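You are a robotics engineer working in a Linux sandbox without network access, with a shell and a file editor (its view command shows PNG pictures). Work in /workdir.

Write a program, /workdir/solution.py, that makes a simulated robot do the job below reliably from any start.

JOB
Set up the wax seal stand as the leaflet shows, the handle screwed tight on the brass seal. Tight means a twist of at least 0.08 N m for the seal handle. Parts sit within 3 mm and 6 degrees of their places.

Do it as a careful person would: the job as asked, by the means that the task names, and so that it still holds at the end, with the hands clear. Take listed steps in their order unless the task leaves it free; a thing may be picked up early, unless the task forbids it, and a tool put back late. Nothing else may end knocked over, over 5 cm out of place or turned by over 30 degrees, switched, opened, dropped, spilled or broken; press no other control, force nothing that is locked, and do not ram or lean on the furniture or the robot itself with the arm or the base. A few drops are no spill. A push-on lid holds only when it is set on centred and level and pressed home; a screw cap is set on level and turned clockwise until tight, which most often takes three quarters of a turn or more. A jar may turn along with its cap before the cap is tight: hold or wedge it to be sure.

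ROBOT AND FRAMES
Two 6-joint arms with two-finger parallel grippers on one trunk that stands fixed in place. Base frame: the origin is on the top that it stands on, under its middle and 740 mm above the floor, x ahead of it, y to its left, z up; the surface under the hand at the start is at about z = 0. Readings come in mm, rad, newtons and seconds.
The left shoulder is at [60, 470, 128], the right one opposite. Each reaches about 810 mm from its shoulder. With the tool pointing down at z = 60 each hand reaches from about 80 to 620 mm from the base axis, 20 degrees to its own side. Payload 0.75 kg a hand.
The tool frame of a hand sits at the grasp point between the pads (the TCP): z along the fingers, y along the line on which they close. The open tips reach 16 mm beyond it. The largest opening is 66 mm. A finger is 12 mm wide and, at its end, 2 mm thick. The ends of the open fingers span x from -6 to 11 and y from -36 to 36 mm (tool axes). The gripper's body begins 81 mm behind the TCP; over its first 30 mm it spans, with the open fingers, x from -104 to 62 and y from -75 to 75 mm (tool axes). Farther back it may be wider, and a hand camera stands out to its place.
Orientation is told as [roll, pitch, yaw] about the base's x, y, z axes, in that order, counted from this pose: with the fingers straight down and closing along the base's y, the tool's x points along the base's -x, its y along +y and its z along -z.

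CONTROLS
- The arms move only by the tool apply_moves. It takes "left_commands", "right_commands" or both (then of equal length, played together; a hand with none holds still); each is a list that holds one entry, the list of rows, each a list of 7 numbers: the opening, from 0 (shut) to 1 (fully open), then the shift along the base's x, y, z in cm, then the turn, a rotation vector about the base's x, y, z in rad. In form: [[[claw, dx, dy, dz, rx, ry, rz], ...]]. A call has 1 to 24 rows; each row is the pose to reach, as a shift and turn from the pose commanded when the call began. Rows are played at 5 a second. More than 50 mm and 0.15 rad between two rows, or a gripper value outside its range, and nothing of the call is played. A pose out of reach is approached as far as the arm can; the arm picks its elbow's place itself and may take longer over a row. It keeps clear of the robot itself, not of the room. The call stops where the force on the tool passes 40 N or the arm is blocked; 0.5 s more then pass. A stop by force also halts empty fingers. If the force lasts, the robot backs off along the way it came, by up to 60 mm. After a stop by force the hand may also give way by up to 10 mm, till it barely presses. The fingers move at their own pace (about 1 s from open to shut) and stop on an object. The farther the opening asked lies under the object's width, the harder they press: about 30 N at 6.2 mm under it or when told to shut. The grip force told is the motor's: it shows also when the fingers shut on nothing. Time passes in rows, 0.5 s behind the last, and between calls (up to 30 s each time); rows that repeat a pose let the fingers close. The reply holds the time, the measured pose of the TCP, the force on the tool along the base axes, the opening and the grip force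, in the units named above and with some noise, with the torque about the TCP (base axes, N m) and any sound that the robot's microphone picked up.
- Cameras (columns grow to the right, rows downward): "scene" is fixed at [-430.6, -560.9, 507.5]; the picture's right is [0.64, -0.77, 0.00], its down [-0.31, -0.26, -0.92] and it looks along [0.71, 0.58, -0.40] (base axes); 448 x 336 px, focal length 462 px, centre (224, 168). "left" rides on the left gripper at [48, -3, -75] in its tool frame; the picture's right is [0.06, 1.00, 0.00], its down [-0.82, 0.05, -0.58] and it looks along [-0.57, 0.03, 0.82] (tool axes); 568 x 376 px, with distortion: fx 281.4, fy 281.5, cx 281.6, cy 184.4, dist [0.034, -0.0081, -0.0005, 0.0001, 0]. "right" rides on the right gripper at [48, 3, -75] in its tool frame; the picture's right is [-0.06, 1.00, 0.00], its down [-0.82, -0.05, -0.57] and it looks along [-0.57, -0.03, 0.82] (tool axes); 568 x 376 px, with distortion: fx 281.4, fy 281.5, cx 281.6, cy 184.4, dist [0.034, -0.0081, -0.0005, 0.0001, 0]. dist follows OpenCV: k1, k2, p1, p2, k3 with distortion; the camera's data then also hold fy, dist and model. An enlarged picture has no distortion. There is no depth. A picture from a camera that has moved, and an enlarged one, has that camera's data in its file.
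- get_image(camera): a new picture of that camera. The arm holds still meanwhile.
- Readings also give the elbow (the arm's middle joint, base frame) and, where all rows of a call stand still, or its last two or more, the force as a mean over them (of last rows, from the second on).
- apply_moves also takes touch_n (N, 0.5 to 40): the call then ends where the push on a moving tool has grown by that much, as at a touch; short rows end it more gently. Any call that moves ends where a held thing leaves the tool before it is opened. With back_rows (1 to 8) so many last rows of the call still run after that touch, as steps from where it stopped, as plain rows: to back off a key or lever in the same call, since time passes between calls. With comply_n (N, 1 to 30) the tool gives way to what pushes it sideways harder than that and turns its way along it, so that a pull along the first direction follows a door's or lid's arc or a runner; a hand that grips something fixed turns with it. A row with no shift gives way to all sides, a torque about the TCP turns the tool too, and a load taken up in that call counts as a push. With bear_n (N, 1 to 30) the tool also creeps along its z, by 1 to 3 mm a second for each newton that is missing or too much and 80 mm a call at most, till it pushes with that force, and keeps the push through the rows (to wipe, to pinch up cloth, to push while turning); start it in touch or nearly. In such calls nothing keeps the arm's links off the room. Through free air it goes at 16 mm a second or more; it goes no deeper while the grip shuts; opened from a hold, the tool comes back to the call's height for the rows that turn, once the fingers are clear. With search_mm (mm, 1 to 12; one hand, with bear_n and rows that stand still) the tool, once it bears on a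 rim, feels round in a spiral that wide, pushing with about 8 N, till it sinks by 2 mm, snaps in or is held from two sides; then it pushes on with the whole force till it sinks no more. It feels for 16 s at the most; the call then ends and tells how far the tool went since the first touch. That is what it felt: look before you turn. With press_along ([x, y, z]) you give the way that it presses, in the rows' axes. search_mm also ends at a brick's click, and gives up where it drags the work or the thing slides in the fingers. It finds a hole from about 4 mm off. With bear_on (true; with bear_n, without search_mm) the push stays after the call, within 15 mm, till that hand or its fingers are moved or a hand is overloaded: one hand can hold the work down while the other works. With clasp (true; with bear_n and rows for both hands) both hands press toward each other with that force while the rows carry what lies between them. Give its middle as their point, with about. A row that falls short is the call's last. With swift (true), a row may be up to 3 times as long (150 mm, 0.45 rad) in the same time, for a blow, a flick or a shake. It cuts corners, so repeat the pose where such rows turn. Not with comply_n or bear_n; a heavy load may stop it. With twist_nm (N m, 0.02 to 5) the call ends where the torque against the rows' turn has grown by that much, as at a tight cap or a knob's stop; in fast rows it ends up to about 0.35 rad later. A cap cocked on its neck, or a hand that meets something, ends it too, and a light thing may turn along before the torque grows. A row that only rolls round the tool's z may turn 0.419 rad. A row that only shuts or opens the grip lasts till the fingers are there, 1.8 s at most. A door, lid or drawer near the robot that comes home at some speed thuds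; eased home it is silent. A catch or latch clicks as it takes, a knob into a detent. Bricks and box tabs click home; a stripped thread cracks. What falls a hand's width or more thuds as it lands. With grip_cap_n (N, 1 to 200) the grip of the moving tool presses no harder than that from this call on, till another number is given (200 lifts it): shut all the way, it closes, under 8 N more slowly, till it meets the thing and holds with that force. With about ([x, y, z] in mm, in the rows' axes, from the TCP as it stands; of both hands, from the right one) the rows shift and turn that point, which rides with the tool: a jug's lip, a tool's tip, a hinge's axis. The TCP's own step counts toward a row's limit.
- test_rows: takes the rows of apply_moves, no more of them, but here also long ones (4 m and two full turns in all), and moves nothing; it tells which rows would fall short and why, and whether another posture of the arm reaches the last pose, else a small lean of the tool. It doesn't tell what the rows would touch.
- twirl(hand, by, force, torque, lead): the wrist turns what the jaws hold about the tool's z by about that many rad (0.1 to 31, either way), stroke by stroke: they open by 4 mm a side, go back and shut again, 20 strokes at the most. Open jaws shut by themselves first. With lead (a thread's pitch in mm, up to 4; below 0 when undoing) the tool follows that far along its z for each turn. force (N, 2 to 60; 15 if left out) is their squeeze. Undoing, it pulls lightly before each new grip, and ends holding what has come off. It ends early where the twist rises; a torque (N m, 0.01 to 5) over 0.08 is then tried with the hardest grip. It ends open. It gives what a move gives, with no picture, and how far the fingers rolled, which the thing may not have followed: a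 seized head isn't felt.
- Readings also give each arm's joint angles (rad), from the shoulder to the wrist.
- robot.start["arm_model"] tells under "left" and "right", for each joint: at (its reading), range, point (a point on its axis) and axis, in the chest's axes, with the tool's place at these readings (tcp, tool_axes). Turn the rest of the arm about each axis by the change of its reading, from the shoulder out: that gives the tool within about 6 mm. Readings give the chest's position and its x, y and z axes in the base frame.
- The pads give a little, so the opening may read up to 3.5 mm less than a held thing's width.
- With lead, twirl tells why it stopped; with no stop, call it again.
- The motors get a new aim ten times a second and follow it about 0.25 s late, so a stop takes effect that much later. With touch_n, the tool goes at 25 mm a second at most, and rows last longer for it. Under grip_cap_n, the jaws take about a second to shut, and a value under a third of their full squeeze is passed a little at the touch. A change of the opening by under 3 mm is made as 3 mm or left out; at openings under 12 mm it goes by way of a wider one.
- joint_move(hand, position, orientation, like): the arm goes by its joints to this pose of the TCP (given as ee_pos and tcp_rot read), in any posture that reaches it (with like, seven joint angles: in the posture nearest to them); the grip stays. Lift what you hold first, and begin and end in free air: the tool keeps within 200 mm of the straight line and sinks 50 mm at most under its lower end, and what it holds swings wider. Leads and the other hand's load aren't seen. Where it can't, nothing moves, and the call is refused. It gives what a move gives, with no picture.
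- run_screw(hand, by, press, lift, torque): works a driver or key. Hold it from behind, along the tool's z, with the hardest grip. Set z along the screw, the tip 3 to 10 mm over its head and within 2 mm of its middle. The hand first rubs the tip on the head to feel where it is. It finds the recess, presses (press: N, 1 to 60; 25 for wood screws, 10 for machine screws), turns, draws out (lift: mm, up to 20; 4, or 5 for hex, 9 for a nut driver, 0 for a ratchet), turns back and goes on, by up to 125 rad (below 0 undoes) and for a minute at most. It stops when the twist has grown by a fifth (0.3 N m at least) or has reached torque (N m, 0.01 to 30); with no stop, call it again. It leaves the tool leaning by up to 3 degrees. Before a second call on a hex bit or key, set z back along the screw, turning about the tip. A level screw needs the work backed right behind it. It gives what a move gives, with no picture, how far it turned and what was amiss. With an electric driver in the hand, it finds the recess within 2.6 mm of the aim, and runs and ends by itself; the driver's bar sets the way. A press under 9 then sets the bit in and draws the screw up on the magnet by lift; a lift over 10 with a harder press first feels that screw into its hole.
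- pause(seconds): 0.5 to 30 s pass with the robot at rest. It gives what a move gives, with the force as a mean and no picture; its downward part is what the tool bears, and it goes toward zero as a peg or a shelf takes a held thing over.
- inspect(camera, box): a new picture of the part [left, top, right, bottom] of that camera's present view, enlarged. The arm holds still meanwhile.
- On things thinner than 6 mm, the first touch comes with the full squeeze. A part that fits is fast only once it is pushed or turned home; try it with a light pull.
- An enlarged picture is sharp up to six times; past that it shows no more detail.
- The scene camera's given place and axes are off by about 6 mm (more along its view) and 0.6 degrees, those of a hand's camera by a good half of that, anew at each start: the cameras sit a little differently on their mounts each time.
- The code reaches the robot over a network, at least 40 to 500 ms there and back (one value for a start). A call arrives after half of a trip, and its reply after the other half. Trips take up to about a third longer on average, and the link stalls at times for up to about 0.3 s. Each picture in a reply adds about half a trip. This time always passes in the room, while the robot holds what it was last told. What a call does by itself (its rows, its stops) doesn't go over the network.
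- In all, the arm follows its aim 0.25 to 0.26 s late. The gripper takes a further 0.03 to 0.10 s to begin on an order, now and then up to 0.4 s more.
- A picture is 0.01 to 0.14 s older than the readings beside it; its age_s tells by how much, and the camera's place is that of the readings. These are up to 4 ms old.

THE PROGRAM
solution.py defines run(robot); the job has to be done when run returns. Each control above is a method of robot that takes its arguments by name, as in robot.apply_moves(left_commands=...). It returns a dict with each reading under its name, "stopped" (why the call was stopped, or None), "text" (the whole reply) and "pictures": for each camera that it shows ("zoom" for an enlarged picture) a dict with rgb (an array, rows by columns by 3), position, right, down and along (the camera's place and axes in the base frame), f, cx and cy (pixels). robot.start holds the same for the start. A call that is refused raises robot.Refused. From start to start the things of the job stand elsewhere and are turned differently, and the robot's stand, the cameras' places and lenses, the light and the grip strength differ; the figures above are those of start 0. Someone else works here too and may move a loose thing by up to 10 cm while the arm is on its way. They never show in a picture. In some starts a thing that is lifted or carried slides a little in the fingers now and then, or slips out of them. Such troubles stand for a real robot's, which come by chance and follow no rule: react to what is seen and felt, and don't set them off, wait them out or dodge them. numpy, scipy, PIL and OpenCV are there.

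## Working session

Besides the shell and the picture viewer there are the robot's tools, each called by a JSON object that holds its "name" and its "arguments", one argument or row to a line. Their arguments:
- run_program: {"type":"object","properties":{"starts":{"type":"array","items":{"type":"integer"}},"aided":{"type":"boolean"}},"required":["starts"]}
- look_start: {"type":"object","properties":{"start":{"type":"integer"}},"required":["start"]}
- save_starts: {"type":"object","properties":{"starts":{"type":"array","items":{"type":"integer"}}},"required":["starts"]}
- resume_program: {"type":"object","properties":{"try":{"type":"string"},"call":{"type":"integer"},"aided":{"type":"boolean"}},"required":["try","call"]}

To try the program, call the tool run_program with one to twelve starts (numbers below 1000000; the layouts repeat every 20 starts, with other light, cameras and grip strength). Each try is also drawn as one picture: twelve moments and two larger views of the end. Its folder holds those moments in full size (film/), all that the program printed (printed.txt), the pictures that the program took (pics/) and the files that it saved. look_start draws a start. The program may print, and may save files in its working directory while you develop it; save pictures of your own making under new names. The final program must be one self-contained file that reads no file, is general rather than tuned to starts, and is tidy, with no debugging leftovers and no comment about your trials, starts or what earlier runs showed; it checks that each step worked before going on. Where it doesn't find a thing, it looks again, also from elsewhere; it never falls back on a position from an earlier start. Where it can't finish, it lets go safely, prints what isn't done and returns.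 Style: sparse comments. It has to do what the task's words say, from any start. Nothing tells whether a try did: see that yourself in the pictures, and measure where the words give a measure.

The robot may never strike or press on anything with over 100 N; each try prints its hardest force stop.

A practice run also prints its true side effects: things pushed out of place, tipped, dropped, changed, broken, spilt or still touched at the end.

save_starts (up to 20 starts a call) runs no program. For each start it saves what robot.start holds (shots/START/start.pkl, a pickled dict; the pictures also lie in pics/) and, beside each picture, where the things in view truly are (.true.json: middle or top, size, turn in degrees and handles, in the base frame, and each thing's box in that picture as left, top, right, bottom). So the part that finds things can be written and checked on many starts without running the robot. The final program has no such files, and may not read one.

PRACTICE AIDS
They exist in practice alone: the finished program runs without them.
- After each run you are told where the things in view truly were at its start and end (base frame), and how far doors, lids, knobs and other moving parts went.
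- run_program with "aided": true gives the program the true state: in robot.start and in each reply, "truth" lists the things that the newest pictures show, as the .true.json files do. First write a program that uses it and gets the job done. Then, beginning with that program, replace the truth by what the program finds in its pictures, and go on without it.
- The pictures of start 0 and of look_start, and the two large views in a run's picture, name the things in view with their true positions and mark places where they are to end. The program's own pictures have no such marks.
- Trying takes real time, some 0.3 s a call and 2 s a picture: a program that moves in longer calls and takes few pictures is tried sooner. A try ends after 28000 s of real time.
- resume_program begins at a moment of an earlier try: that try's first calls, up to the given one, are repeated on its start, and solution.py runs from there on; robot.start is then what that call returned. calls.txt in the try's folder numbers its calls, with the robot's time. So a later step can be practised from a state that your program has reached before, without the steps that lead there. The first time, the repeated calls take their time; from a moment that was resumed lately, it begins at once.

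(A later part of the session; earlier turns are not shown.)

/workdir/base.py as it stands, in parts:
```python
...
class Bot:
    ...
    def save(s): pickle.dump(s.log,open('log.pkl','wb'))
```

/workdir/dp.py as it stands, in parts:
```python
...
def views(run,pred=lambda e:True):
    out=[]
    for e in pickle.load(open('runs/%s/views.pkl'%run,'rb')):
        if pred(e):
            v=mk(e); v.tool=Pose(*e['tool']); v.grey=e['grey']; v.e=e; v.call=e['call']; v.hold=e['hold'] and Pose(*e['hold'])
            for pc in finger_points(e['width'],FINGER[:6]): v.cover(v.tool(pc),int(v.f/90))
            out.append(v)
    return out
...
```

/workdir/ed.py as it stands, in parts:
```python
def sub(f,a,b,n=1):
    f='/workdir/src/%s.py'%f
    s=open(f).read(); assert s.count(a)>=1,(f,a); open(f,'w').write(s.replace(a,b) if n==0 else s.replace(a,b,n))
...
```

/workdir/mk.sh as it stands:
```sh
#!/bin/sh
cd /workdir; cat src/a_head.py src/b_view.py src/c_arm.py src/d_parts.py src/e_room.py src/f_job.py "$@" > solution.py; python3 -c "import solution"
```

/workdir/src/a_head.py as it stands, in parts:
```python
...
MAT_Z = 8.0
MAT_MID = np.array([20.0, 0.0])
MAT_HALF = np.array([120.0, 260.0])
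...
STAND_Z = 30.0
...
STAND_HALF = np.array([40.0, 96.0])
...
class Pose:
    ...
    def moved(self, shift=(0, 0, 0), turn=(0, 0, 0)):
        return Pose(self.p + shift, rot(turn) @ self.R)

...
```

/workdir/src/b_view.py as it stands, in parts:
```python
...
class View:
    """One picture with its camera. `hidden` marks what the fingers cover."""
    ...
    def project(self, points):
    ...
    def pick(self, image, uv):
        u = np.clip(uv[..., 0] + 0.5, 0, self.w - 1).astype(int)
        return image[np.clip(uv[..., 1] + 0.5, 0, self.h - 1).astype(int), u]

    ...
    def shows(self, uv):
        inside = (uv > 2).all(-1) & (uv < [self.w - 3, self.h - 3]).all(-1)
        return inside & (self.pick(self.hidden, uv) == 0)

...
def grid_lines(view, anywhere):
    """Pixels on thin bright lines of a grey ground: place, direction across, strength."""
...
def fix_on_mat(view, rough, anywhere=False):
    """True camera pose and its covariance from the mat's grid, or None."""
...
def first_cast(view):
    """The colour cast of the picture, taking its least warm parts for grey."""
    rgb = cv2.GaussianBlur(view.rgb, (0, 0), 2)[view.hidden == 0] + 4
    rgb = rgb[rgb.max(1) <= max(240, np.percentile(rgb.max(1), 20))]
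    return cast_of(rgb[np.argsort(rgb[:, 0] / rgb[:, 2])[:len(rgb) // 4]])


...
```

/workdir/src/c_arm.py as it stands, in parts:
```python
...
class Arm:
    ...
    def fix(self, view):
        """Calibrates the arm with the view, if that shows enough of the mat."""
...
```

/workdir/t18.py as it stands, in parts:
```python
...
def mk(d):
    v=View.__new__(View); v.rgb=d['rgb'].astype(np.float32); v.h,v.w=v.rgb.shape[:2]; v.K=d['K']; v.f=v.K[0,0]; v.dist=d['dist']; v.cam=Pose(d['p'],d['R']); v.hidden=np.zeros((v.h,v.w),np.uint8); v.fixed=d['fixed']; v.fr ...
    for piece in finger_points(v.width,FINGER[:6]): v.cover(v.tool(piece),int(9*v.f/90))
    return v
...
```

```bash
cd /workdir && sed -n 341,660p src/f_job.py; cat sh.py; cat runs/059_start473/log.txt
```

```text
            yaw = np.arctan2(sight[1], sight[0]) / DEG
            aside = self.aim(arm, middle, 190, yaw + 70, 30)
            if aside and self.notice(arm, aside):
                continue
            if plan:
                self.travel(arm, arm.solve(backed(pose @ plan[1], 45))[0])
            near = arm.fix(arm.look()) if plan else self.aim(arm, middle, 150, yaw - 20, 20)
            if near and self.notice(arm, near):
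                continue
            share = 0
            if near:
                views = [near, arm.zoom(near, pose(part.points))] + [aside] * bool(aside and near.fixed)
                self.places[part], share = part.measure(views, pose)
            if share < 0.3:
                self.search(part, pose.p)
            elif plan and norm(pose.to(self.places[part])[3:]) < 12 * DEG and norm(pose.p - self.places[part].p) < 8:
                return plan
        raise Lost("no way was found to take the %s" % part.name)

    def take(self, arm, part, grasp):
        width, pose = FITTINGS[part].width, self.places[part] @ grasp
        tips = pose(np.concatenate(finger_points(min(width + 9, FULL_OPENING))))
        pose = pose.moved(Z * max((ground_level(tips) + 0.5 - tips[:, 2]).max(), 0))
        check(arm.grip(width + 9))
        for distance in (22, 9, 3, 0):
            check(arm.straight(backed(pose, distance), 10))
        arm.settle(pose, [1.2, 1.2, 0.8])
        self.hold = arm.tool().inv() @ self.places[part]
        self.hold.p[1] -= self.hold(grasp.p[None])[0, 1]
        self.close_on(arm, part, gripped_width(part, grasp))
        self.held, self.carrier = part, arm
        check(arm.straight(arm.tool().moved(Z * 14), 6))
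        self.check_hold(arm, True)

    def close_on(self, arm, part, width):
        arm.grip(0)
        if not -5 < arm.width - width < 2.5:
            raise Trouble("the %s was not gripped" % part.name)

    def check_hold(self, arm, first=False):
        """Measures how the part lies in the fingers, and the stand if that is near."""
        part = self.held
        view = arm.fix(arm.look())
        views = [view, arm.zoom(view, (view.tool @ self.hold)(part.points))]
        hold, share = part.gripped([v.within(view.tool) for v in views], self.hold, first)
        if share < 0.2:
            raise Trouble("the %s is not seen in the hand" % part.name)
        self.hold = hold
        if norm(view.tool.p - self.stand.p) < 160:
            self.measure_stand(view)

    def measure_stand(self, view):
        """Checks whether the stand has slid on the mat."""
        covering = [(part, self.places[part]) for part in self.seated] + [(self.held, view.tool @ self.hold)]
        for part, pose in covering:
            for points, _ in part.pieces:
                view.cover(pose(points), 3)
        home = STAND_TOP.fit([view], Pose(), [0.4, 0.4, 0.01, 0.001, 0.001, 0.005], 2)
        slid = STAND_TOP.fit([view], self.stand, [3, 3, 0.01, 0.001, 0.001, 0.02])
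        stand, share = slid if slid[1] > home[1] + 0.06 else home
        if share > 0.35:
            self.stand = stand

    def let_go(self, arm):
        part = self.held
        self.places[part] = arm.tool() @ self.hold
        self.held = None
        arm.grip(FITTINGS[part].width + 9)
        self.withdraw(arm)

    def withdraw(self, arm):
        for distance in (12, 30):
            arm.give_way(arm.tool().R @ Z * -distance)

    def set_down(self, arm, place):
        self.travel(arm, arm.solve(place.moved(Z * 25) @ self.hold.inv())[0])
        with suppress(Trouble):
            self.check_hold(arm)
        for above in (12, 5, 1, -1.5):
            check(arm.straight(place.moved(Z * above) @ self.hold.inv(), 6))
        part = self.held
        self.let_go(arm)
        self.places[part] = place
        if part is SPOON and abs(place.R[2, 0]) > 0.5:
            self.search(part, place.p)

    # Seating parts

    def seat(self, arm, goal):
        """Lowers the held part to its goal on the stand, and lets it go once it is seen to be in."""
        part, entry = self.held, FITTINGS[self.held].entry

        def over(height):
            return self.stand @ goal.moved(Z * height) @ self.hold.inv()

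        def offset():
            return (arm.tool() @ self.hold).p - (self.stand @ goal).p

        def lowest():
            """The height at which the fingertips reach the stand's top."""
            return max(STAND_Z - over(0)(finger_points(arm.width)[0])[:, 2].min(), 0)

        def lined_up(slack):
            """Sinks in small steps, until it happens to hover right over the seat."""
            for above in (4, 2.5, 1.5, 1):
                pose = over(entry + above)
                if norm(arm.tool().to(pose)[3:]) < 0.5 * DEG:
                    pose = arm.tool().moved(Z * (entry + above) - offset())
                check(arm.straight(pose))
                if offset()[2] < entry + 2.5 and norm(offset()[:2]) < slack:
                    return True
                if offset()[2] < entry + 0.3:
                    return False
            return False

        self.travel(arm, arm.solve(over(entry + 22))[0])
        self.check_hold(arm)
        check(arm.straight(over(entry + 13), 8))
        for attempt in range(15):
            check(arm.straight(over(entry + 7), 8))
            if attempt % 3 == 0:
                self.check_hold(arm)
            floor = max(entry - 4, lowest())
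            if lined_up(FITTINGS[part].slack * (1 + attempt / 20)) or offset()[2] < entry - 1.2:
                check(arm.straight(arm.tool().moved(Z * min(floor - offset()[2], 0)), 2))
                self.check_hold(arm)
                if offset()[2] < (entry + floor) / 2 + 0.3:
                    break
            check(arm.straight(arm.tool().moved(Z * (entry + 10 - offset()[2])), 8))
        else:
            raise Trouble("the %s did not go in" % part.name)
        if part is HANDLE:
            goal = goal.moved(turn=-Z * np.clip(arm.limits[5, 1] - 0.2 - arm.q[5], 0, 0.8))
            check(arm.straight(over(-0.5)))
        elif offset()[2] > lowest() + 1.5:
            check(arm.straight(over(lowest()), 2))
        self.let_go(arm)

    def tighten(self):
        """Screws the handle down stroke by stroke, until the wrist feels it tight."""
        fitting, here = FITTINGS[HANDLE], Pose.stack([self.places[HANDLE]])
        arm = min(self.arms, key=lambda arm: self.efforts(arm, HANDLE, here, fitting.grasps[:fitting.seating])[1].min())

        def over(height):
            sight = arm.tool().R @ -X
            return Pose(self.places[HANDLE].p + Z * height, facing(np.arctan2(sight[1], sight[0])))

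        self.park(self.other(arm))
        check(arm.grip(fitting.width + 12))
        start = arm.solve(over(120))[0]
        self.travel(arm, np.r_[start[:5], -STROKE / 2])
        check(arm.anchor(arm.q))
        check(arm.straight(over(105)))
        self.measure_handle(arm)
        for height in (90, 70, 57):
            check(arm.straight(over(height), 10))
        frictions = [0.04]
        for stroke in range(18):
            to_go = self.measure_handle(arm)
            if stroke > 6 and to_go > THREAD - 0.5:
                del self.seated[HANDLE]
                raise Trouble("the handle's thread did not catch")
            arm.settle(over(57), [0.5, 0.5, 2.5])
            check(arm.bear_down())
            self.close_on(arm, HANDLE, fitting.width)
            if stroke > 1 and to_go > THREAD - 0.5:
                check(arm.straight(arm.tool().moved(-Z)))
            if to_go > 1:
                arm.roll(STROKE, twist_nm=0.25)
            ceiling = arm.tool().p[2] + 1.5
            while to_go <= 1 and arm.q[5] < STROKE / 2 and arm.tool().p[2] < ceiling and not self.tight:
                check(arm.roll(0.1))
                self.tight = arm.bears_twist(np.mean(frictions) + TIGHT) and to_go < 0.9
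            check(arm.grip(fitting.width + 12))
            if self.tight:
                self.seated[HANDLE] = self.seated[HANDLE].moved(-Z * THREAD)
                return check(arm.straight(over(115), 8))
            check(arm.roll(-STROKE / 2 - arm.q[5], 0.35))
            frictions.append(-arm.twist)
        raise Trouble("the handle did not get tight")

    def measure_handle(self, arm):
        """How far the handle, standing on the stud, is still above the seal."""
        view = arm.fix(arm.look())
        views = [view, arm.zoom(view, self.places[HANDLE](HANDLE.points))]
        pose, share = HANDLE.fit(views, self.places[HANDLE], [2, 2, 2, 0.03, 0.03, 0.01], 3, 0.5)
        miss = (self.stand.inv() @ pose).p - self.seated[HANDLE].p
        if share < 0.25 or norm(miss[:2]) > 4 or tilt(pose) > 8 * DEG:
            raise Trouble("the handle does not stand on the seal")
        self.places[HANDLE] = pose
        return miss[2] + THREAD

    def in_place(self, arm, part, goal, yaws):
        """Whether the part is seen to sit in its seat. In doubt, views from more sides are added."""
        views = []
        for yaw in yaws:
            view = arm.fix(arm.look()) if yaw is None else self.aim(arm, goal(part.middle[None])[0], 170, yaw, 35)
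            if view is None:
                continue
            views += [view, arm.zoom(view, goal(part.points))]
            seated = part.fit(views, goal, [0.5, 0.5, 0.5, 0.01, 0.01, 0.02], 2)
            guesses = goal, goal.moved(Z * FITTINGS[part].entry)
            other = best_fit(part.fit(views, guess, [4, 4, 4, 0.15, 0.15, 0.1]) for guess in guesses)
            self.places[part], share = other if other[1] > seated[1] + 0.08 else seated
            if part is SPOON:
                roll, share = spoon_roll([v.within(other[0]) for v in views])
                self.places[part] = other[0] @ roll
            miss = goal.to(self.places[part])
            if share * part.marked(views, goal) > 0.33 and norm(miss[:3]) < 2.5 and norm(miss[3:5]) < 3.5 * DEG:
                return True
        return False

    def review(self):
        """Looks at the topmost seated parts again, and takes those that have moved for loose."""
        for arm, stack in zip(self.arms, ((SPOON, STOVE, TEA_LIGHT), (HANDLE, SEAL))):
            for part in [part for part in stack if part in self.seated]:
                goal = self.places[part] if part is HANDLE else self.stand @ self.seated[part]
                if self.in_place(arm, part, goal, (0, 70, -70)):
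                    break
                del self.seated[part]
                self.tight &= part is not HANDLE

    # The job

    def move(self, part):
        """Seats the part, or puts it down where it can be taken for that."""
        arm, grasp, place, final = self.reach_for(part)
        self.take(arm, part, grasp)
        if not final:
            return self.set_down(arm, place)
        self.seat(arm, place)
        if self.in_place(arm, part, self.stand @ place, (None, 0, 70, -70)):
            self.seated[part] = place

    def put_aside(self, arm):
        """Puts the held part down on the mat: in one of its rests if that can be done, else as it is held."""
        part = self.held
        arm.give_way(Z * 15)
        as_held = part.dropped(Pose(FREE_MAT, arm.tool().R @ self.hold.R))
        for lying in [part.on_mat(part.rests)] + [[as_held.moved(Z * height)] for height in (0, 6, 15)]:
            places = self.spare_places(part, lying)
            effort = self.efforts(arm, part, places, Pose.stack([self.hold.inv()]))[1][:, 0]
            for k in np.argsort(effort + norm(places.p - arm.tool().p) / 100)[:min(np.isfinite(effort).sum(), 5)]:
                with suppress(Blocked):
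                    return self.set_down(arm, places[k])
        raise Trouble("there is no place to put down the %s" % part.name)

    def empty_hands(self):
        """Puts down what is held and frees the fingers. Returns the part that was lost, if any."""
        arm, part = self.carrier, self.held
        if part:
            arm.grip(0)
            if arm.width > gripped_width(part, self.hold.inv()) - 6:
                return self.put_aside(arm)
            self.held = None
            self.places[part] = arm.tool() @ self.hold
            arm.give_way(Z * 25)
            arm.grip(FULL_OPENING)
            return part
        for arm in self.arms:
            if arm.opening < FULL_OPENING:
                arm.grip(max(arm.opening, arm.width + 9 * (arm.opening == 0)))
                self.withdraw(arm)
        return None

    def undone(self):
        steps = ["the %s is not in its place" % part.name for part in PARTS if part not in self.seated]
        return steps + ["the handle is not screwed tight"] * (not self.tight)

    def work(self):
        setbacks, failed = 0, False
        for _ in range(40):
            try:
                if failed:
                    lost = self.empty_hands()
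                    near = lost and self.places.pop(lost).p
                    self.review()
                    if lost:
                        self.search(lost, near)
                    failed = False
                if not self.surveyed:
                    self.survey()
                loose = [part for part in PARTS if part not in self.seated]
                if loose:
                    self.move(loose[0])
                    continue
                if not self.tight:
                    self.tighten()
                self.review()
                if not self.undone():
                    return
            except self.troubles as trouble:
                setbacks, failed = setbacks + (5 if isinstance(trouble, Lost) else 1), True
                if self.choice:
                    self.failures[self.choice[0]][self.choice[1]] += 1
                if setbacks > 14:
                    raise

    def leave(self):
        with suppress(*self.troubles):
            self.empty_hands()
        for arm in self.arms:
            with suppress(*self.troubles):
                self.park(arm)


def run(robot):
    job = Job(robot)
    try:
        job.work()
    except Exception as trouble:
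        print("Stopped: %s." % trouble)
    job.leave()
    print("Not done: %s." % "; ".join(job.undone()) if job.undone() else "Done.")
"""python3 sh.py run call call ... : mosaic of the views at these calls (with the held/nearest handle outline)"""
from t18 import *
from PIL import Image
V=pickle.load(open(sys.argv[1]+'/views.pkl','rb')); ims=[]
for c in map(int,sys.argv[2:]):
    d=min(V,key=lambda d:abs(d['call']-c)); im=cv2.resize(d['rgb'],(426,282),interpolation=cv2.INTER_AREA)
    cv2.putText(im,'%d %s'%(d['call'],d['side']),(4,14),0,.5,(0,255,0),1); ims.append(im)
while len(ims)%3: ims.append(ims[0]*0)
Image.fromarray(np.vstack([np.hstack(ims[i:i+3]) for i in range(0,len(ims),3)])).save('m.png')
   1  grip -> 66 66.0
   2  grip -> 66 66.0
   2  survey 
  13   survey TROUBLE the mat was not found
Traceback (most recent call last):
  File "solution.py", line 1888, in run
    try: BEFORE(job); job.work()
         ~~~~~~^^^^^
  File "solution.py", line 1912, in BEFORE
    job.survey()
    ~~~~~~~~~~^^
  File "solution.py", line 1799, in g
    try: r = f(*a, **k)
             ~^^^^^^^^^
  File "solution.py", line 1334, in survey
    first = [self.find_mat(arm) for arm in self.arms]
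             ~~~~~~~~~~~~~^^^^^
  File "solution.py", line 1331, in find_mat
    raise Lost("the mat was not found")
<run_path>.Lost: the mat was not found
  13  leave 
  13   empty_hands 
  13  UNDONE ['the handle is not in its place', 'the handle is not screwed tight']
  13  end cpu 1 {'tea light': '[ 0.  0. 23.] [0. 0. 0.]', 'stove': '[ 0.  0. 23.] [0. 0. 0.]', 'spoon': '[ 0.   0.  82.3] [ 0.  0. 90.]', 'seal': '[  0. -68.  23.] [0. 0. 0.]'}
```

```bash
cd /workdir && python3 -c "
from PIL import Image
import numpy as np,glob
fs=sorted(glob.glob('runs/059_start473/pics/*.png'))
ims=[np.array(Image.open(f).convert('RGB').resize((426,282))) for f in fs]
while len(ims)%3: ims.append(ims[0]*0)
Image.fromarray(np.vstack([np.hstack(ims[i:i+3]) for i in range(0,len(ims),3)])).save('m.png')
"; cat t18.py; cat src/dev_last.py src/dev_snap.py
```

```text
import sys,glob,pickle,numpy as np
from solution import *
np.set_printoptions(suppress=True,precision=2,linewidth=160)
def mk(d):
    v=View.__new__(View); v.rgb=d['rgb'].astype(np.float32); v.h,v.w=v.rgb.shape[:2]; v.K=d['K']; v.f=v.K[0,0]; v.dist=d['dist']; v.cam=Pose(d['p'],d['R']); v.hidden=np.zeros((v.h,v.w),np.uint8); v.fixed=d['fixed']; v.frame=Pose(); v.grey=d['grey']; v.tool=Pose(*d['tool']); v.width=d['width']
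    for piece in finger_points(v.width,FINGER[:6]): v.cover(v.tool(piece),int(9*v.f/90))
    return v
if __name__=='__main__':
  for r in sorted(glob.glob('runs/03[3-9]_*/views.pkl'))+glob.glob('runs/045_start189/views.pkl'):
    V=pickle.load(open(r,'rb')); out=[]
    for side in ('left','right'):
        own=[d for d in V if d['side']==side]
        if not own: continue
        for d in own[:1 if '189' not in r else 5]:
            v=mk(d); v.cam=Pose(v.cam.p,v.cam.R); 
            if d is own[0] and '189' not in r: v.cam=v.cam.moved([200,0,0])
            v.grey=first_cast(v); fix=fix_on_mat(v,True,True); off=None
            if fix: v.cam=fix[0]; off=stand_offset(v)
            late=own[min(6,len(own)-1)]['grey']
            out.append('%s %s %s dcast %.2f'%(side[0],bool(fix),off is not None,np.log(v.grey[0]/v.grey[2]/late[0]*late[2])))
    if '189' in r or any('False' in o or abs(float(o.split()[-1]))>.06 for o in out): print(r[5:17],out)


def BEFORE(job):
    keep = PARTS[:]
    for p in keep[:4]:
        job.places[p] = job.seated[p] = FITTINGS[p].goals[0]
    PARTS[:] = [HANDLE]
    for arm in job.arms:
        arm.grip(66); arm.send(Pose(), [Pose(Z * 40), Pose(Z * 80)]) if arm.tool().p[2] < 150 else None
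    job.survey()
    PARTS[:] = keep
def _init(s, r):
    s._r = r; s.Refused = r.Refused
    s.start = dict(r.start, pictures={k: r.get_image(camera=k)['pictures'][k] for k in ('left', 'right')})
_Spy.__init__ = _init


wrap(Arm, 'anchor', lambda a, q: 'from %s to %s' % (a.q, q), lambda r, a, q: '%s %s' % (r, a.q))
```

View /workdir/m.png

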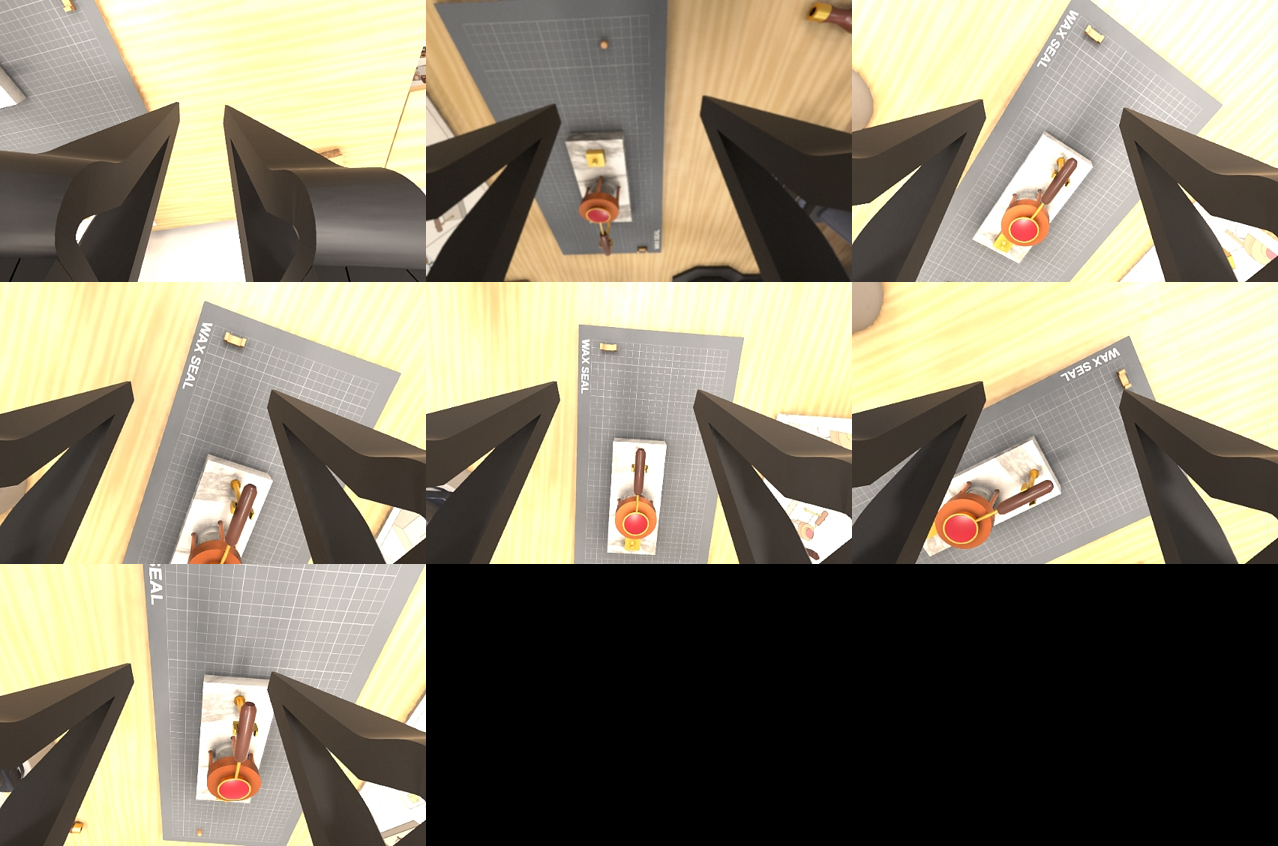

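```bash
cd /workdir && cat > t34.py <<'E'
from t18 import *
import json
from PIL import Image
def load(f):
    d=json.load(open(f.replace('.png','.json'))); d['rgb']=np.array(Image.open(f).convert('RGB')); return d
def so(view):
    cells = np.mgrid[-125:170:10, -295:300:10].reshape(2, -1).T
    kind = (np.abs(cells - MAT_MID) < MAT_HALF).all(1) * 1 + (np.abs(cells) < STAND_HALF).all(1)
    offsets = np.mgrid[0:551:50, -350:351:50, 0:1].reshape(3, -1).T
    uv = view.project(np.c_[cells, np.array([0, MAT_Z, STAND_Z])[kind]] + offsets[:, None])
    soft = cv2.GaussianBlur(view.rgb, (0, 0), 2)
    log = np.log(soft / np.median(view.pick(soft, grid_lines(view, True)[0]), 0) + 0.02)
    seen = np.where(log[..., 0] - log[..., 2] > 0.28, 0, np.where(log.mean(2) > 0.35, 2, 1))
    score = (np.where(view.pick(seen, uv) == kind, 1, -1) * view.shows(uv) * np.where(kind == 2, 3, 1)).sum(1)
    o=np.argsort(score)[::-1][:2]
    return offsets[o],score[o],seen
if __name__=='__main__':
  ims=[]
  for f in sorted(glob.glob('runs/059_start473/pics/29*_left.png'))+sorted(glob.glob('runs/055_start473/pics/*_left.png'))[1:4]:
    d=load(f); v=View(d)
    v.hidden[cv2.dilate((v.rgb.max(2)<90).astype(np.uint8),np.ones((25,25)))>0]=1
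    v.grey=first_cast(v); fix=fix_on_mat(v,True,True)
    print(f[-12:],v.grey,len(grid_lines(v,True)[0]),bool(fix),end=' ')
    if fix: v.cam=fix[0]
    o,s,seen=so(v); print(o.tolist(),s)
    ims.append(cv2.resize((seen*120).astype(np.uint8),(426,282)))
  while len(ims)%3: ims.append(ims[0]*0)
  Image.fromarray(np.vstack([np.hstack(ims[i:i+3]) for i in range(0,len(ims),3)])).save('m.png')
E
python3 t34.py; head -20 runs/055_start473/log.txt
```

```text
290_left.png [1.04 1.   0.96] 5493 True [[150, -50, 0], [150, 0, 0]] [353 341]
292_left.png [1.04 1.   0.96] 5159 True [[300, 100, 0], [300, 50, 0]] [335 305]
294_left.png [1.04 1.   0.96] 4685 True [[450, 100, 0], [150, 100, 0]] [305 295]
296_left.png [1.04 1.   0.96] 4797 True [[300, -50, 0], [300, 200, 0]] [268 256]
298_left.png [1.04 1.   0.96] 5690 True [[300, 0, 0], [300, -50, 0]] [292 291]
004_left.png [1.04 1.   0.96] 3884 True [[300, 0, 0], [300, -50, 0]] [861 591]
013_left.png [1.04 1.   0.96] 3571 True [[300, 0, 0], [300, 50, 0]] [499 281]
017_left.png [1.05 1.   0.96] 3633 True [[150, 50, 0], [150, 100, 0]] [280 252]
   0  survey 
  10       refix [-2.85 -5.93 -2.16 -0.22 -0.02  0.04] resid [ 0.48 -0.37  0.22  0.08  0.1  -0.01] sd [0.93 0.91 0.48]
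  13       refix [-1.5  -1.43  2.77 -0.21 -0.02  0.21] resid [ 0.3  -0.61  0.32  0.12  0.07  0.02] sd [0.86 0.93 0.58]
  16       refix [-0.05  0.12  1.53 -0.1  -0.01  0.02] resid [-0.84 -0.15 -0.62  0.04 -0.18 -0.01] sd [0.55 0.63 0.37]
  19       refix [ 0.38  0.29 -1.01  0.12  0.05  0.08] resid [ 0.5   0.54 -0.25 -0.12  0.08 -0.04] sd [0.41 0.5  0.23]
  19   find_fingers -> True [ 4.71  5.57 -0.74] base [-293.85  -24.46   -0.17] grey [1.05 1.   0.96]
  23       refix [ 3.75 -2.24  1.08 -0.3  -0.23  0.05] resid [ 1.27 -0.12  0.44  0.02  0.27  0.03] sd [1.14 1.47 0.66]
  26       refix [ 0.95 -1.27 -1.37 -0.04  0.08  0.13] resid [-0.24 -0.12 -0.03  0.02 -0.04 -0.  ] sd [1.25 1.53 0.78]
  28       refix [ 2.18  0.42 -0.51  0.07 -0.07  0.06] resid [ 0.84  0.1   0.52 -0.04  0.18 -0.  ] sd [0.49 0.63 0.35]
  30       refix [-0.96 -0.24  0.97  0.17 -0.15  0.01] resid [ 0.39  0.6   0.18 -0.12  0.08 -0.02] sd [0.44 0.46 0.17]
  30   find_fingers -> True [1.08 4.04 4.09] base [-294.63  -22.98    0.07] grey [1.03 1.   0.97]
  30   leaflet [216. -60.   0.] [0. 0. 0.]
  30   find -> tea light [107.22 155.47   7.96] [ 0.  -0.   1.8] 0.80
  30   find -> stove [   8.87 -172.22    7.79] [ 0.  -0.  39.1] 0.65
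  30   find -> spoon [-51.14 264.69  21.4 ] [  1.6   4.9 -92.9] 0.82
  30   find -> seal [ -38.94 -268.94    5.64] [  26.4   14.2 -103.8] 0.77
  30   find -> handle [ -67.11 -176.43   21.72] [-135.5    2.2  116.8] 0.57
  30  move tea light
  30   reach_for tea light
  30    plan -> tea light left grasp [104.43 154.35  29.16] [-176.8  -34.    -0. ] lean 0 goal [ 0.  0. 23.] [  0.   0. -40.] True
```

View /workdir/m.png

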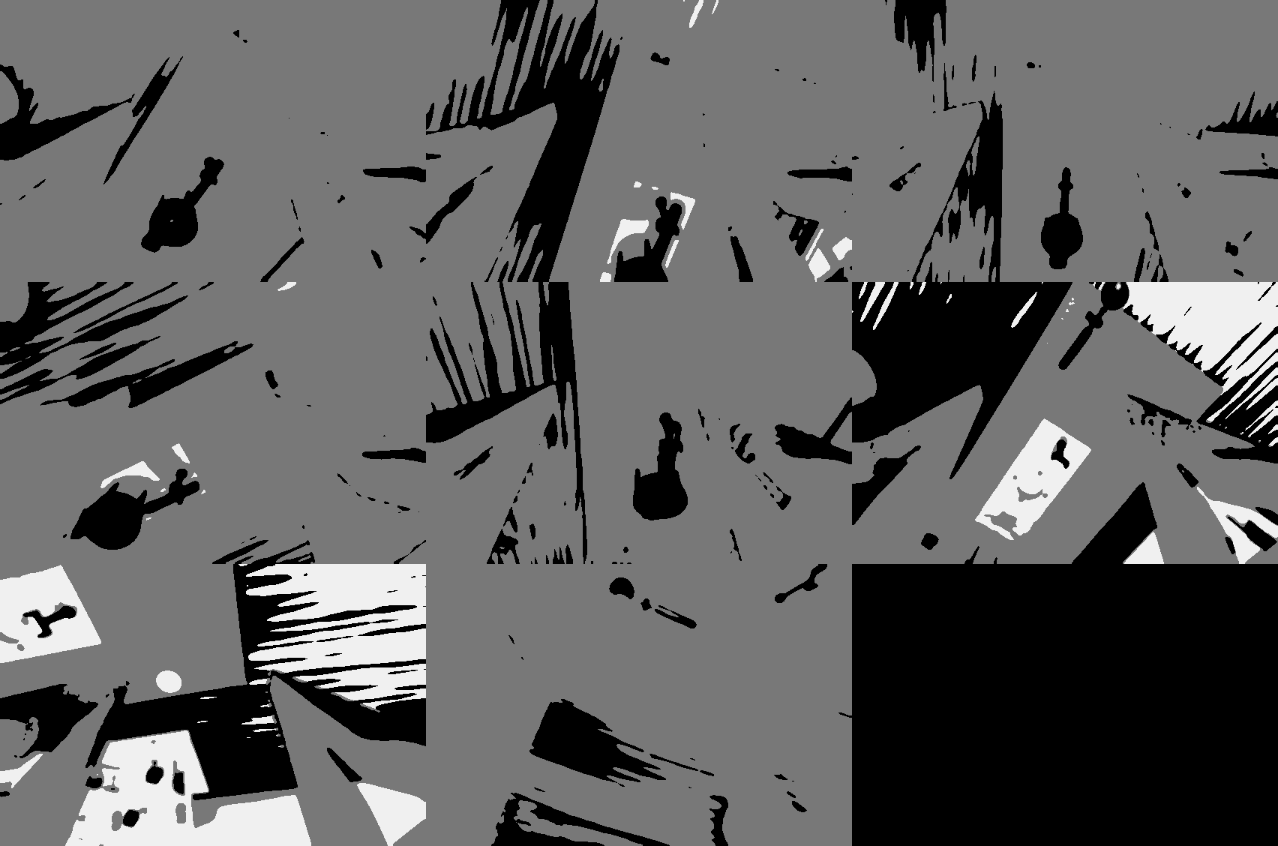

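```bash
cd /workdir && cat > t35.py <<'E'
from t18 import *
from multiprocessing import Pool
def so(view,new):
    cells = np.mgrid[-125:170:10, -295:300:10].reshape(2, -1).T
    kind = (np.abs(cells - MAT_MID) < MAT_HALF).all(1) * 1 + (np.abs(cells) < STAND_HALF).all(1)
    offsets = np.mgrid[0:551:50, -350:351:50, 0:1].reshape(3, -1).T
    uv = view.project(np.c_[cells, np.array([0, MAT_Z, STAND_Z])[kind]] + offsets[:, None])
    soft = cv2.GaussianBlur(view.rgb, (0, 0), 2)
    log = np.log(soft / np.median(view.pick(soft, grid_lines(view, True)[0]), 0) + 0.02)
    if new:
        clipped = soft[..., 0] > 245
        warm = log[..., 0] - log[..., 2] > np.where(clipped, new, 0.28)
        seen = np.where(warm, 0, np.where(clipped | (log.mean(2) > 0.35), 2, 1))
    else:
        seen = np.where(log[..., 0] - log[..., 2] > 0.28, 0, np.where(log.mean(2) > 0.35, 2, 1))
    score = (np.where(view.pick(seen, uv) == kind, 1, -1) * view.shows(uv) * np.where(kind == 2, 3, 1)).sum(1)
    t=(offsets==[300,0,0]).all(1)
    o=np.argsort(score)[::-1]
    ok=score[o[0]] > max(score[o[1]] + 40, 250)
    return score[t][0]-score[~t].max(), (1 if t[o[0]] else -1)*ok
def one(r):
    V=pickle.load(open(r,'rb')); out=[]
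    for side in ('left','right'):
        own=[d for d in V if d['side']==side and d['K'][0,0]<400]
        for k,d in enumerate(own[:5]):
            if k and not d['fixed']: continue
            v=mk(d)
            if k==0:
                v.cam=v.cam.moved([200,0,0]); 
            v.grey=first_cast(v)
            if k==0: v.cam=v.cam.moved([100,0,0])
            else: v.cam=v.cam.moved([300,0,0])
            try: out.append((r[5:17],side[0],k,[so(v,n) for n in (0,0.05,0.12)]))
            except Exception as e: pass
    return out
if __name__=='__main__':
    rs=sorted(glob.glob('runs/03[6-9]_*/views.pkl')+glob.glob('runs/055_*/views.pkl'))
    res=sum(Pool(8).map(one,rs),[])
    for k0 in (True,False):
      a=np.array([x[3] for x in res if (x[2]==0)==k0])
      print(len(a),'margin pct',np.percentile(a[:,:,0],[0,2,10,50],axis=0).T.tolist(),'right',(a[:,:,1]==1).sum(0),'wrong',(a[:,:,1]==-1).sum(0))
    for x in res:
        if x[2]==0 and min(y[0] for y in x[3])<120 or min(y[1] for y in x[3])<0: print(x)
E
nproc; time python3 t35.py
```

```text
2
120 margin pct [[31.0, 73.38, 121.7, 225.0], [31.0, 73.0, 116.10000000000001, 206.0], [31.0, 73.38, 121.7, 225.0]] right [119 119 119] wrong [0 0 0]
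480 margin pct [[-338.0, 19.0, 31.900000000000006, 135.5], [-100.0, 11.16, 26.0, 120.0], [10.0, 18.58, 31.0, 135.5]] right [410 370 408] wrong [1 1 0]
('036_start134', 'r', 0, [(np.int64(73), np.int64(1)), (np.int64(73), np.int64(1)), (np.int64(73), np.int64(1))])
('037_start137', 'l', 0, [(np.int64(119), np.int64(1)), (np.int64(119), np.int64(1)), (np.int64(119), np.int64(1))])
('037_start143', 'l', 0, [(np.int64(136), np.int64(1)), (np.int64(106), np.int64(1)), (np.int64(136), np.int64(1))])
('037_start149', 'r', 0, [(np.int64(88), np.int64(1)), (np.int64(88), np.int64(1)), (np.int64(88), np.int64(1))])
('037_start150', 'r', 0, [(np.int64(96), np.int64(1)), (np.int64(96), np.int64(1)), (np.int64(96), np.int64(1))])
('038_start154', 'r', 0, [(np.int64(56), np.int64(1)), (np.int64(56), np.int64(1)), (np.int64(56), np.int64(1))])
('038_start160', 'l', 0, [(np.int64(90), np.int64(1)), (np.int64(90), np.int64(1)), (np.int64(90), np.int64(1))])
('038_start162', 'r', 0, [(np.int64(117), np.int64(1)), (np.int64(117), np.int64(1)), (np.int64(117), np.int64(1))])
('038_start163', 'l', 0, [(np.int64(97), np.int64(1)), (np.int64(73), np.int64(1)), (np.int64(97), np.int64(1))])
('039_start168', 'r', 0, [(np.int64(119), np.int64(1)), (np.int64(119), np.int64(1)), (np.int64(119), np.int64(1))])
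('039_start169', 'r', 0, [(np.int64(126), np.int64(1)), (np.int64(108), np.int64(1)), (np.int64(126), np.int64(1))])
('039_start170', 'r', 0, [(np.int64(90), np.int64(1)), (np.int64(90), np.int64(1)), (np.int64(90), np.int64(1))])
('039_start173', 'l', 3, [(np.int64(72), np.int64(1)), (np.int64(-100), np.int64(-1)), (np.int64(36), np.int64(0))])
('039_start174', 'r', 0, [(np.int64(31), np.int64(0)), (np.int64(31), np.int64(0)), (np.int64(31), np.int64(0))])
('055_start189', 'r', 0, [(np.int64(130), np.int64(1)), (np.int64(106), np.int64(1)), (np.int64(130), np.int64(1))])
('055_start394', 'r', 0, [(np.int64(74), np.int64(1)), (np.int64(74), np.int64(1)), (np.int64(74), np.int64(1))])
('055_start473', 'l', 3, [(np.int64(-247), np.int64(-1)), (np.int64(68), np.int64(1)), (np.int64(74), np.int64(1))])
real	1m17.084s
user	2m15.612s
sys	0m14.819s
```

```bash
cd /workdir && python3 - <<'E'
from ed import *
sub('b_view','''    seen = np.where(log[..., 0] - log[..., 2] > 0.28, 0, np.where(log.mean(2) > 0.35, 2, 1))
''','''    clipped = soft[..., 0] > 245
    warm = log[..., 0] - log[..., 2] > np.where(clipped, 0.12, 0.28)
    seen = np.where(warm, 0, np.where(clipped | (log.mean(2) > 0.35), 2, 1))
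''')
E
cat ed.py; sed -i 's/^    seen = np.where(log\[\.\.\., 0\].*/    clipped = soft[..., 0] > 245; warm = log[..., 0] - log[..., 2] > np.where(clipped, 0.12, 0.28); seen = np.where(warm, 0, np.where(clipped | (log.mean(2) > 0.35), 2, 1))/' t34.py; ./mk.sh src/z_log.py src/dev_snap.py src/dev_last.py; python3 t34.py; grep -n "state.pkl" src/z_log.py | cut -c1-200
```

```text
def sub(f,a,b,n=1):
    f='/workdir/src/%s.py'%f
    s=open(f).read(); assert s.count(a)>=1,(f,a); open(f,'w').write(s.replace(a,b) if n==0 else s.replace(a,b,n))
def cut(f,a,b,new):
    f='/workdir/src/%s.py'%f
    s=open(f).read(); i=s.index(a); k=s.index(b,i); open(f,'w').write(s[:i]+new+s[k:])
290_left.png [1.04 1.   0.96] 5493 True [[300, 0, 0], [300, 50, 0]] [547 292]
292_left.png [1.04 1.   0.96] 5159 True [[300, 0, 0], [300, 50, 0]] [491 281]
294_left.png [1.04 1.   0.96] 4685 True [[300, 0, 0], [300, 50, 0]] [703 430]
296_left.png [1.04 1.   0.96] 4797 True [[300, 0, 0], [300, -50, 0]] [383 352]
298_left.png [1.04 1.   0.96] 5690 True [[300, 0, 0], [300, -50, 0]] [708 561]
004_left.png [1.04 1.   0.96] 3884 True [[300, 0, 0], [300, 50, 0]] [961 724]
013_left.png [1.04 1.   0.96] 3571 True [[300, 0, 0], [300, 50, 0]] [501 337]
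017_left.png [1.05 1.   0.96] 3633 True [[300, 0, 0], [200, 350, 0]] [402 323]
113:    pickle.dump(dict(arms=[(a.cal, a.q, a.width) for a in job.arms], start={k: v for k, v in robot.start.items() if k != 'pictures'} | dict(pictures={s: robot.start['pictures'][s] for s in ('left'
```

```bash
cd /workdir && cat src/z_log.py | cut -c1-260; cat tr.sh ev.sh mk.sh
```

```text
import sys, pickle, traceback, time as _time
_log = open('log.txt', 'w'); _views = []; _calls = [0]; _job = [None]; _depth = [0]
np.set_printoptions(suppress=True, linewidth=200, precision=2)
def L(*a):
    print('%4d' % _calls[0], ' ' * _depth[0], *a, file=_log, flush=True)
def P(p):
    return None if p is None else '%s %s' % (p.p.round(2), np.degrees(rotvec(p.R)).round(1))
def wrap(cls, name, before=None, after=None):
    f = getattr(cls, name)
    def g(*a, **k):
        if before: L(name, before(*a, **k))
        _depth[0] += 1
        try: r = f(*a, **k)
        except _job[0].troubles as e:
            L(name, 'TROUBLE', e); raise
        finally: _depth[0] -= 1
        if after:
            t = after(r, *a, **k)
            if t is not None: L(name, '->', t)
        return r
    setattr(cls, name, g)
def _pack(v):
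    return v if isinstance(v, dict) else dict(new=True, rgb=v.rgb.astype('u1'), K=v.K, dist=v.dist, p=v.cam.p, R=v.cam.R, tool=(v.tool.p, v.tool.R), width=v.width, grey=v.grey, side=v.side, call=v.call, held=v.held, hold=v.hold and (v.hold.p, v.hold.R), fixed=
def _keep(v, a, box=None):
    _views.append(v); v.side = a.side; v.call = _calls[0]; v.held = _job[0].held and _job[0].held.name; v.hold = _job[0].hold
    if len(_views) > 13: _views[:-1] = [_pack(x) for x in _views[:-1]]
wrap(Arm, 'look', None, _keep)
_look = Arm.look
def _look2(a, box=None):
    q = a.q.copy(); t = a.tool(); v = _look(a, box)
    if np.abs(q - a.q).max() > .001: L('   crept', np.degrees(a.q - q), t.to(a.tool())[:3])
    return v
Arm.look = _look2
_fix = Arm.fix
def _fix2(a, v):
    t = a.tool(); r = _fix(a, v)
    if v.fixed and norm(t.p - a.tool().p) > .7: L('   refix', t.to(a.tool()) * [1, 1, 1, 57, 57, 57], 'resid', a.fixes[-1][1].to(v.cam) * [1, 1, 1, 57, 57, 57], 'sd', np.sqrt(np.diag(a.fixes[-1][2]))[:3])
    return r
Arm.fix = _fix2
_follow0 = Arm.follow
def _follow1(a, path, *x, **k):
    q = a.q.copy(); lag = a.lag.copy(); r = _follow0(a, path, *x, **k)
    if VERB: L('      q', a.q, 'want', np.degrees(path[-1] - q), 'err', np.degrees(a.q - path[-1]), 'lag0', np.degrees(lag), 'play', np.degrees(a.play))
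    return r
Arm.follow = _follow1
VERB = 0
wrap(Arm, 'fix', None, lambda r, a, v: None if v.fixed else 'NOT FIXED')
wrap(Arm, 'straight', None, lambda r, a, pose, *x, **k: 'err %s F %s %s' % (pose.to(a.tool())[:3], a.force, r or ''))
wrap(Arm, 'grip', None, lambda r, a, o, **k: '%s %.1f' % (o, a.width))
wrap(Arm, 'find_fingers', None, lambda r, a, v: '%s %s base %s grey %s' % (r, a.cal[12:15], a.cal[18:21], a.grey))
wrap(Part, 'find', None, lambda r, p, v, *a: '%s %s %.2f' % (p.name, P(r[0]), r[1]) if r[1] > .3 else None)
_fit = Part.follow
def _follow(p, views, guess, sd=LOOSE, *a, **k):
    r = _fit(p, views, guess, sd, *a, **k)
    if len(views) > 1 and not a and sd is LOOSE: L('follow', p.name, len(views), P(r[0]), 'moved', guess.to(r[0]) * [1, 1, 1, 57, 57, 57], '%.2f' % r[1])
    return r
Part.follow = _follow
def _part(j, a):
    return '%s part %s stand %s' % (j.held.name, P(a.tool() @ j.hold), P(j.stand))
wrap(Job, 'check_hold', None, lambda r, j, a, *x, **k: _part(j, a))
wrap(Job, 'plan', None, lambda r, j, p, *a, **k: r and '%s %s grasp %s lean %.0f goal %s %s' % (p.name, r[0].side, P(j.places[p] @ r[1]), np.degrees(angle((j.places[p] @ r[1]).R[:, 2], -Z)), P(r[2]), r[3]))
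wrap(Job, 'in_place', None, lambda r, j, a, p, g, y: '%s %s miss %s' % (r, p.name, g.to(j.places[p]) * [1, 1, 1, 57, 57, 57]))
_f2 = Shape.fit
def _fit2(p, views, guess, sd, *a, **k):
    r = _f2(p, views, guess, sd, *a, **k)
    if isinstance(p, Part) and sys._getframe(1).f_code.co_name in ('in_place', 'measure_handle'): L('   fit', p.name, 'moved', guess.to(r[0]) * [1, 1, 1, 57, 57, 57], '%.2f' % r[1])
    return r
Shape.fit = _fit2
wrap(Job, 'measure_handle', None, lambda r, j, a: '%.2f %s tool %s' % (r, P(j.places[HANDLE]), a.tool().p))
wrap(Arm, 'bears_twist', None, lambda r, a, least: '%s least %.3f twist %.2f q5 %.2f' % (r, least, a.twist, a.q[5]) if a.twist > .12 or r else None)
wrap(Arm, 'roll', None, lambda r, a, t, *x, **k: 'z %.1f twist %.2f q5 %.2f' % (a.tool().p[2], a.twist, a.q[5]))
wrap(Arm, 'bear_down', None, lambda r, a: '%s F %s' % (a.tool().p, a.force))
wrap(Part, 'measure', None, lambda r, p, v, g: '%s %s tilt %.0f %.2f' % (p.name, P(r[0]), np.degrees(tilt(r[0])), r[1]))
_sr = spoon_roll
def spoon_roll(views):
    r = _sr(views); L('   roll %.1f %.2f' % (rotvec(r[0].R)[0] / DEG, r[1])); return r
wrap(Part, 'gripped', None, lambda r, p, v, g, f: '%s%s %s %.2f' % (p.name, '*' * f, g.to(r[0]) * [1, 1, 1, 57, 57, 57], r[1]))
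_st = stove_turn
def stove_turn(views):
    r = _st(views)
    if abs(rotvec(r.R)[2]) > .01: L('   STOVE TURN %.0f' % (rotvec(r.R)[2] / DEG))
    return r
_fl = find_leaflet
def find_leaflet(views):
    r = _fl(views); L('leaflet', r is REAR or P(r.pose @ LEAFLET.pose.inv())); return r
wrap(Job, 'notice', None, lambda r, j, a, v: r or None)
for _n in 'survey search reach_for take seat let_go tighten empty_hands review set_down move leave'.split():
    if hasattr(Job, _n): wrap(Job, _n, lambda j, *a, **k: ' '.join(getattr(x, 'name', getattr(x, 'side', '')) for x in a))
class _Spy:
    def __init__(s, r): s._r = r; s.start = r.start; s.Refused = r.Refused
    def __getattr__(s, n):
        def f(**k):
            _calls[0] += 1
            r = getattr(s._r, n)(**k)
            extra = {a: b for a, b in k.items() if 'commands' not in a and a not in ('camera', 'box')}
            if r.get('stopped') or 'ound' in r.get('text', ''): L('CALL', n, extra, r.get('stopped'), '|', ' '.join(l for l in r['text'].splitlines() if not l.startswith(('left_', 'right_', 'chest', 'time_s', 'left joints', 'right joints')))[:700])
            return r
        return f
def BEFORE(job): pass
def run(robot):
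    job = _job[0] = Job(_Spy(robot)); t0 = _time.process_time()
    try: BEFORE(job); job.work()
    except Exception as e:
        traceback.print_exc(file=_log); print('EXC', repr(e))
    try: job.leave()
    except Exception as e:
        traceback.print_exc(file=_log); print('EXC2', repr(e))
    if job.undone(): print(job.undone())
    L('UNDONE', job.undone())
    L('end cpu %.0f' % (_time.process_time() - t0), {p.name: P(q) for p, q in job.places.items()})
    pickle.dump(dict(arms=[(a.cal, a.q, a.width) for a in job.arms], start={k: v for k, v in robot.start.items() if k != 'pictures'} | dict(pictures={s: robot.start['pictures'][s] for s in ('left', 'right')}), places={p.name: (q.p, q.R) for p, q in job.places.
    pickle.dump([_pack(v) for v in _views], open('views.pkl', 'wb'))
    import resource; L('rss', resource.getrusage(resource.RUSAGE_SELF).ru_maxrss // 1024)
#!/bin/sh
for d in runs/$1_*; do echo "== $d: $(grep -E 'TROUBLE|CALL|in_place -> False|search [a-z]+( light)? $' $d/log.txt | grep -vE 'move TROUBLE|joint_move|pause|twist_nm' | sed 's/  */ /g; s/CALL apply_moves {} stopped in row [0-9]* //' | cut -c1-${2:-75} | head -${3:-8} | tr '\n' '|')"; done
#!/bin/sh
for d in "$@"; do echo "=== $d"; grep -aE 'TOPPL|TROUBLE|measure ->|in_place|search [a-z]+( light)? $|CALL|set_down|  seat ' $d/log.txt | grep -vE 'move TROUBLE|joint_move|pause|twist_nm' | sed 's/  */ /g; s/\[ /[/g; s/CALL apply_moves {} stopped in row [0-9]* //; s/\] \[.*\] tilt/]/; s/measure -> //; s/in_place -> True \([a-z ]*\) miss.*/OK \1/; s/^ //' | cut -c1-90 | tr '\n' '|'; echo; done
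#!/bin/sh
cd /workdir; cat src/a_head.py src/b_view.py src/c_arm.py src/d_parts.py src/e_room.py src/f_job.py "$@" > solution.py; python3 -c "import solution" 
```

{"name": "resume_program", "arguments": {
  "try": "055_start473",
  "call": 247
}}

```text
start 473: the program crashed; ended at 835 s after 304 calls; force stops 0; side effects: none; picture: runs/060_start473/film.png
truly, at the start (base frame, mm): tea light middle [402.0, 180.0, 15.0], turned -71.0 degrees; wax stove middle [304.0, -147.0, 35.0], turned 41.0 degrees; melting spoon middle [241.0, 246.0, 15.0], turned 87.0 degrees; brass seal middle [254.0, -250.0, 16.0], turned 74.0 degrees; seal handle middle [193.0, -151.0, 16.0], turned -126.0 degrees; marble stand middle [295.0, 25.0, 47.0], turned -90.0 degrees; wax seal board middle [315.0, 25.0, 10.0], turned -90.0 degrees; wax seal stand leaflet middle [604.0, -33.0, 133.0], turned -90.0 degrees
truly, at the end (base frame, mm): tea light middle [295.0, 25.0, 30.0], turned -111.0 degrees; wax stove middle [295.0, 25.0, 50.0], turned 90.0 degrees; melting spoon middle [295.0, 69.0, 80.0], turned -89.0 degrees; brass seal middle [295.0, -43.0, 36.0], turned 88.0 degrees; seal handle middle [295.0, -43.0, 75.0], turned 53.0 degrees; jute twine middle [630.0, -405.0, 37.0], turned 90.0 degrees; marble stand middle [295.0, 25.0, 47.0], turned -90.0 degrees; wax seal board middle [315.0, 25.0, 10.0], turned -90.0 degrees
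Traceback (most recent call last):
  File "solution.py", line 1899, in run
    pickle.dump(dict(arms=[(a.cal, a.q, a.width) for a in job.arms], start={k: v for k, v in robot.start.items() if k != 'pictures'} | dict(pictures={s: robot.start['pictures'][s] for s in ('left', 'right')}), places={p.name: (q.p, q.R) for p, q in job.places.items()}, seated=[p.name for p in job.seated], held=job.held and job.held.name), open('state.pkl', 'wb'))
                                                                                                                                                         ~~~~~~~~~~~~~~~~~~~~~~~^^^
KeyError: 'left'
```

```bash
cd /workdir && ./ev.sh runs/060_start473; sed -i "113s/robot.start\['pictures'\]\[s\]/robot.start['pictures'].get(s)/" src/z_log.py && ./mk.sh src/z_log.py
```

```text
=== runs/060_start473
41 handle [-248.46 -231.16 9.43] 86 0.40|50 set_down right |72 handle [-40.25 -159.33 7.99] 0 0.62|81 seat right |133 OK handle|292 OK spoon|297 OK handle|
```

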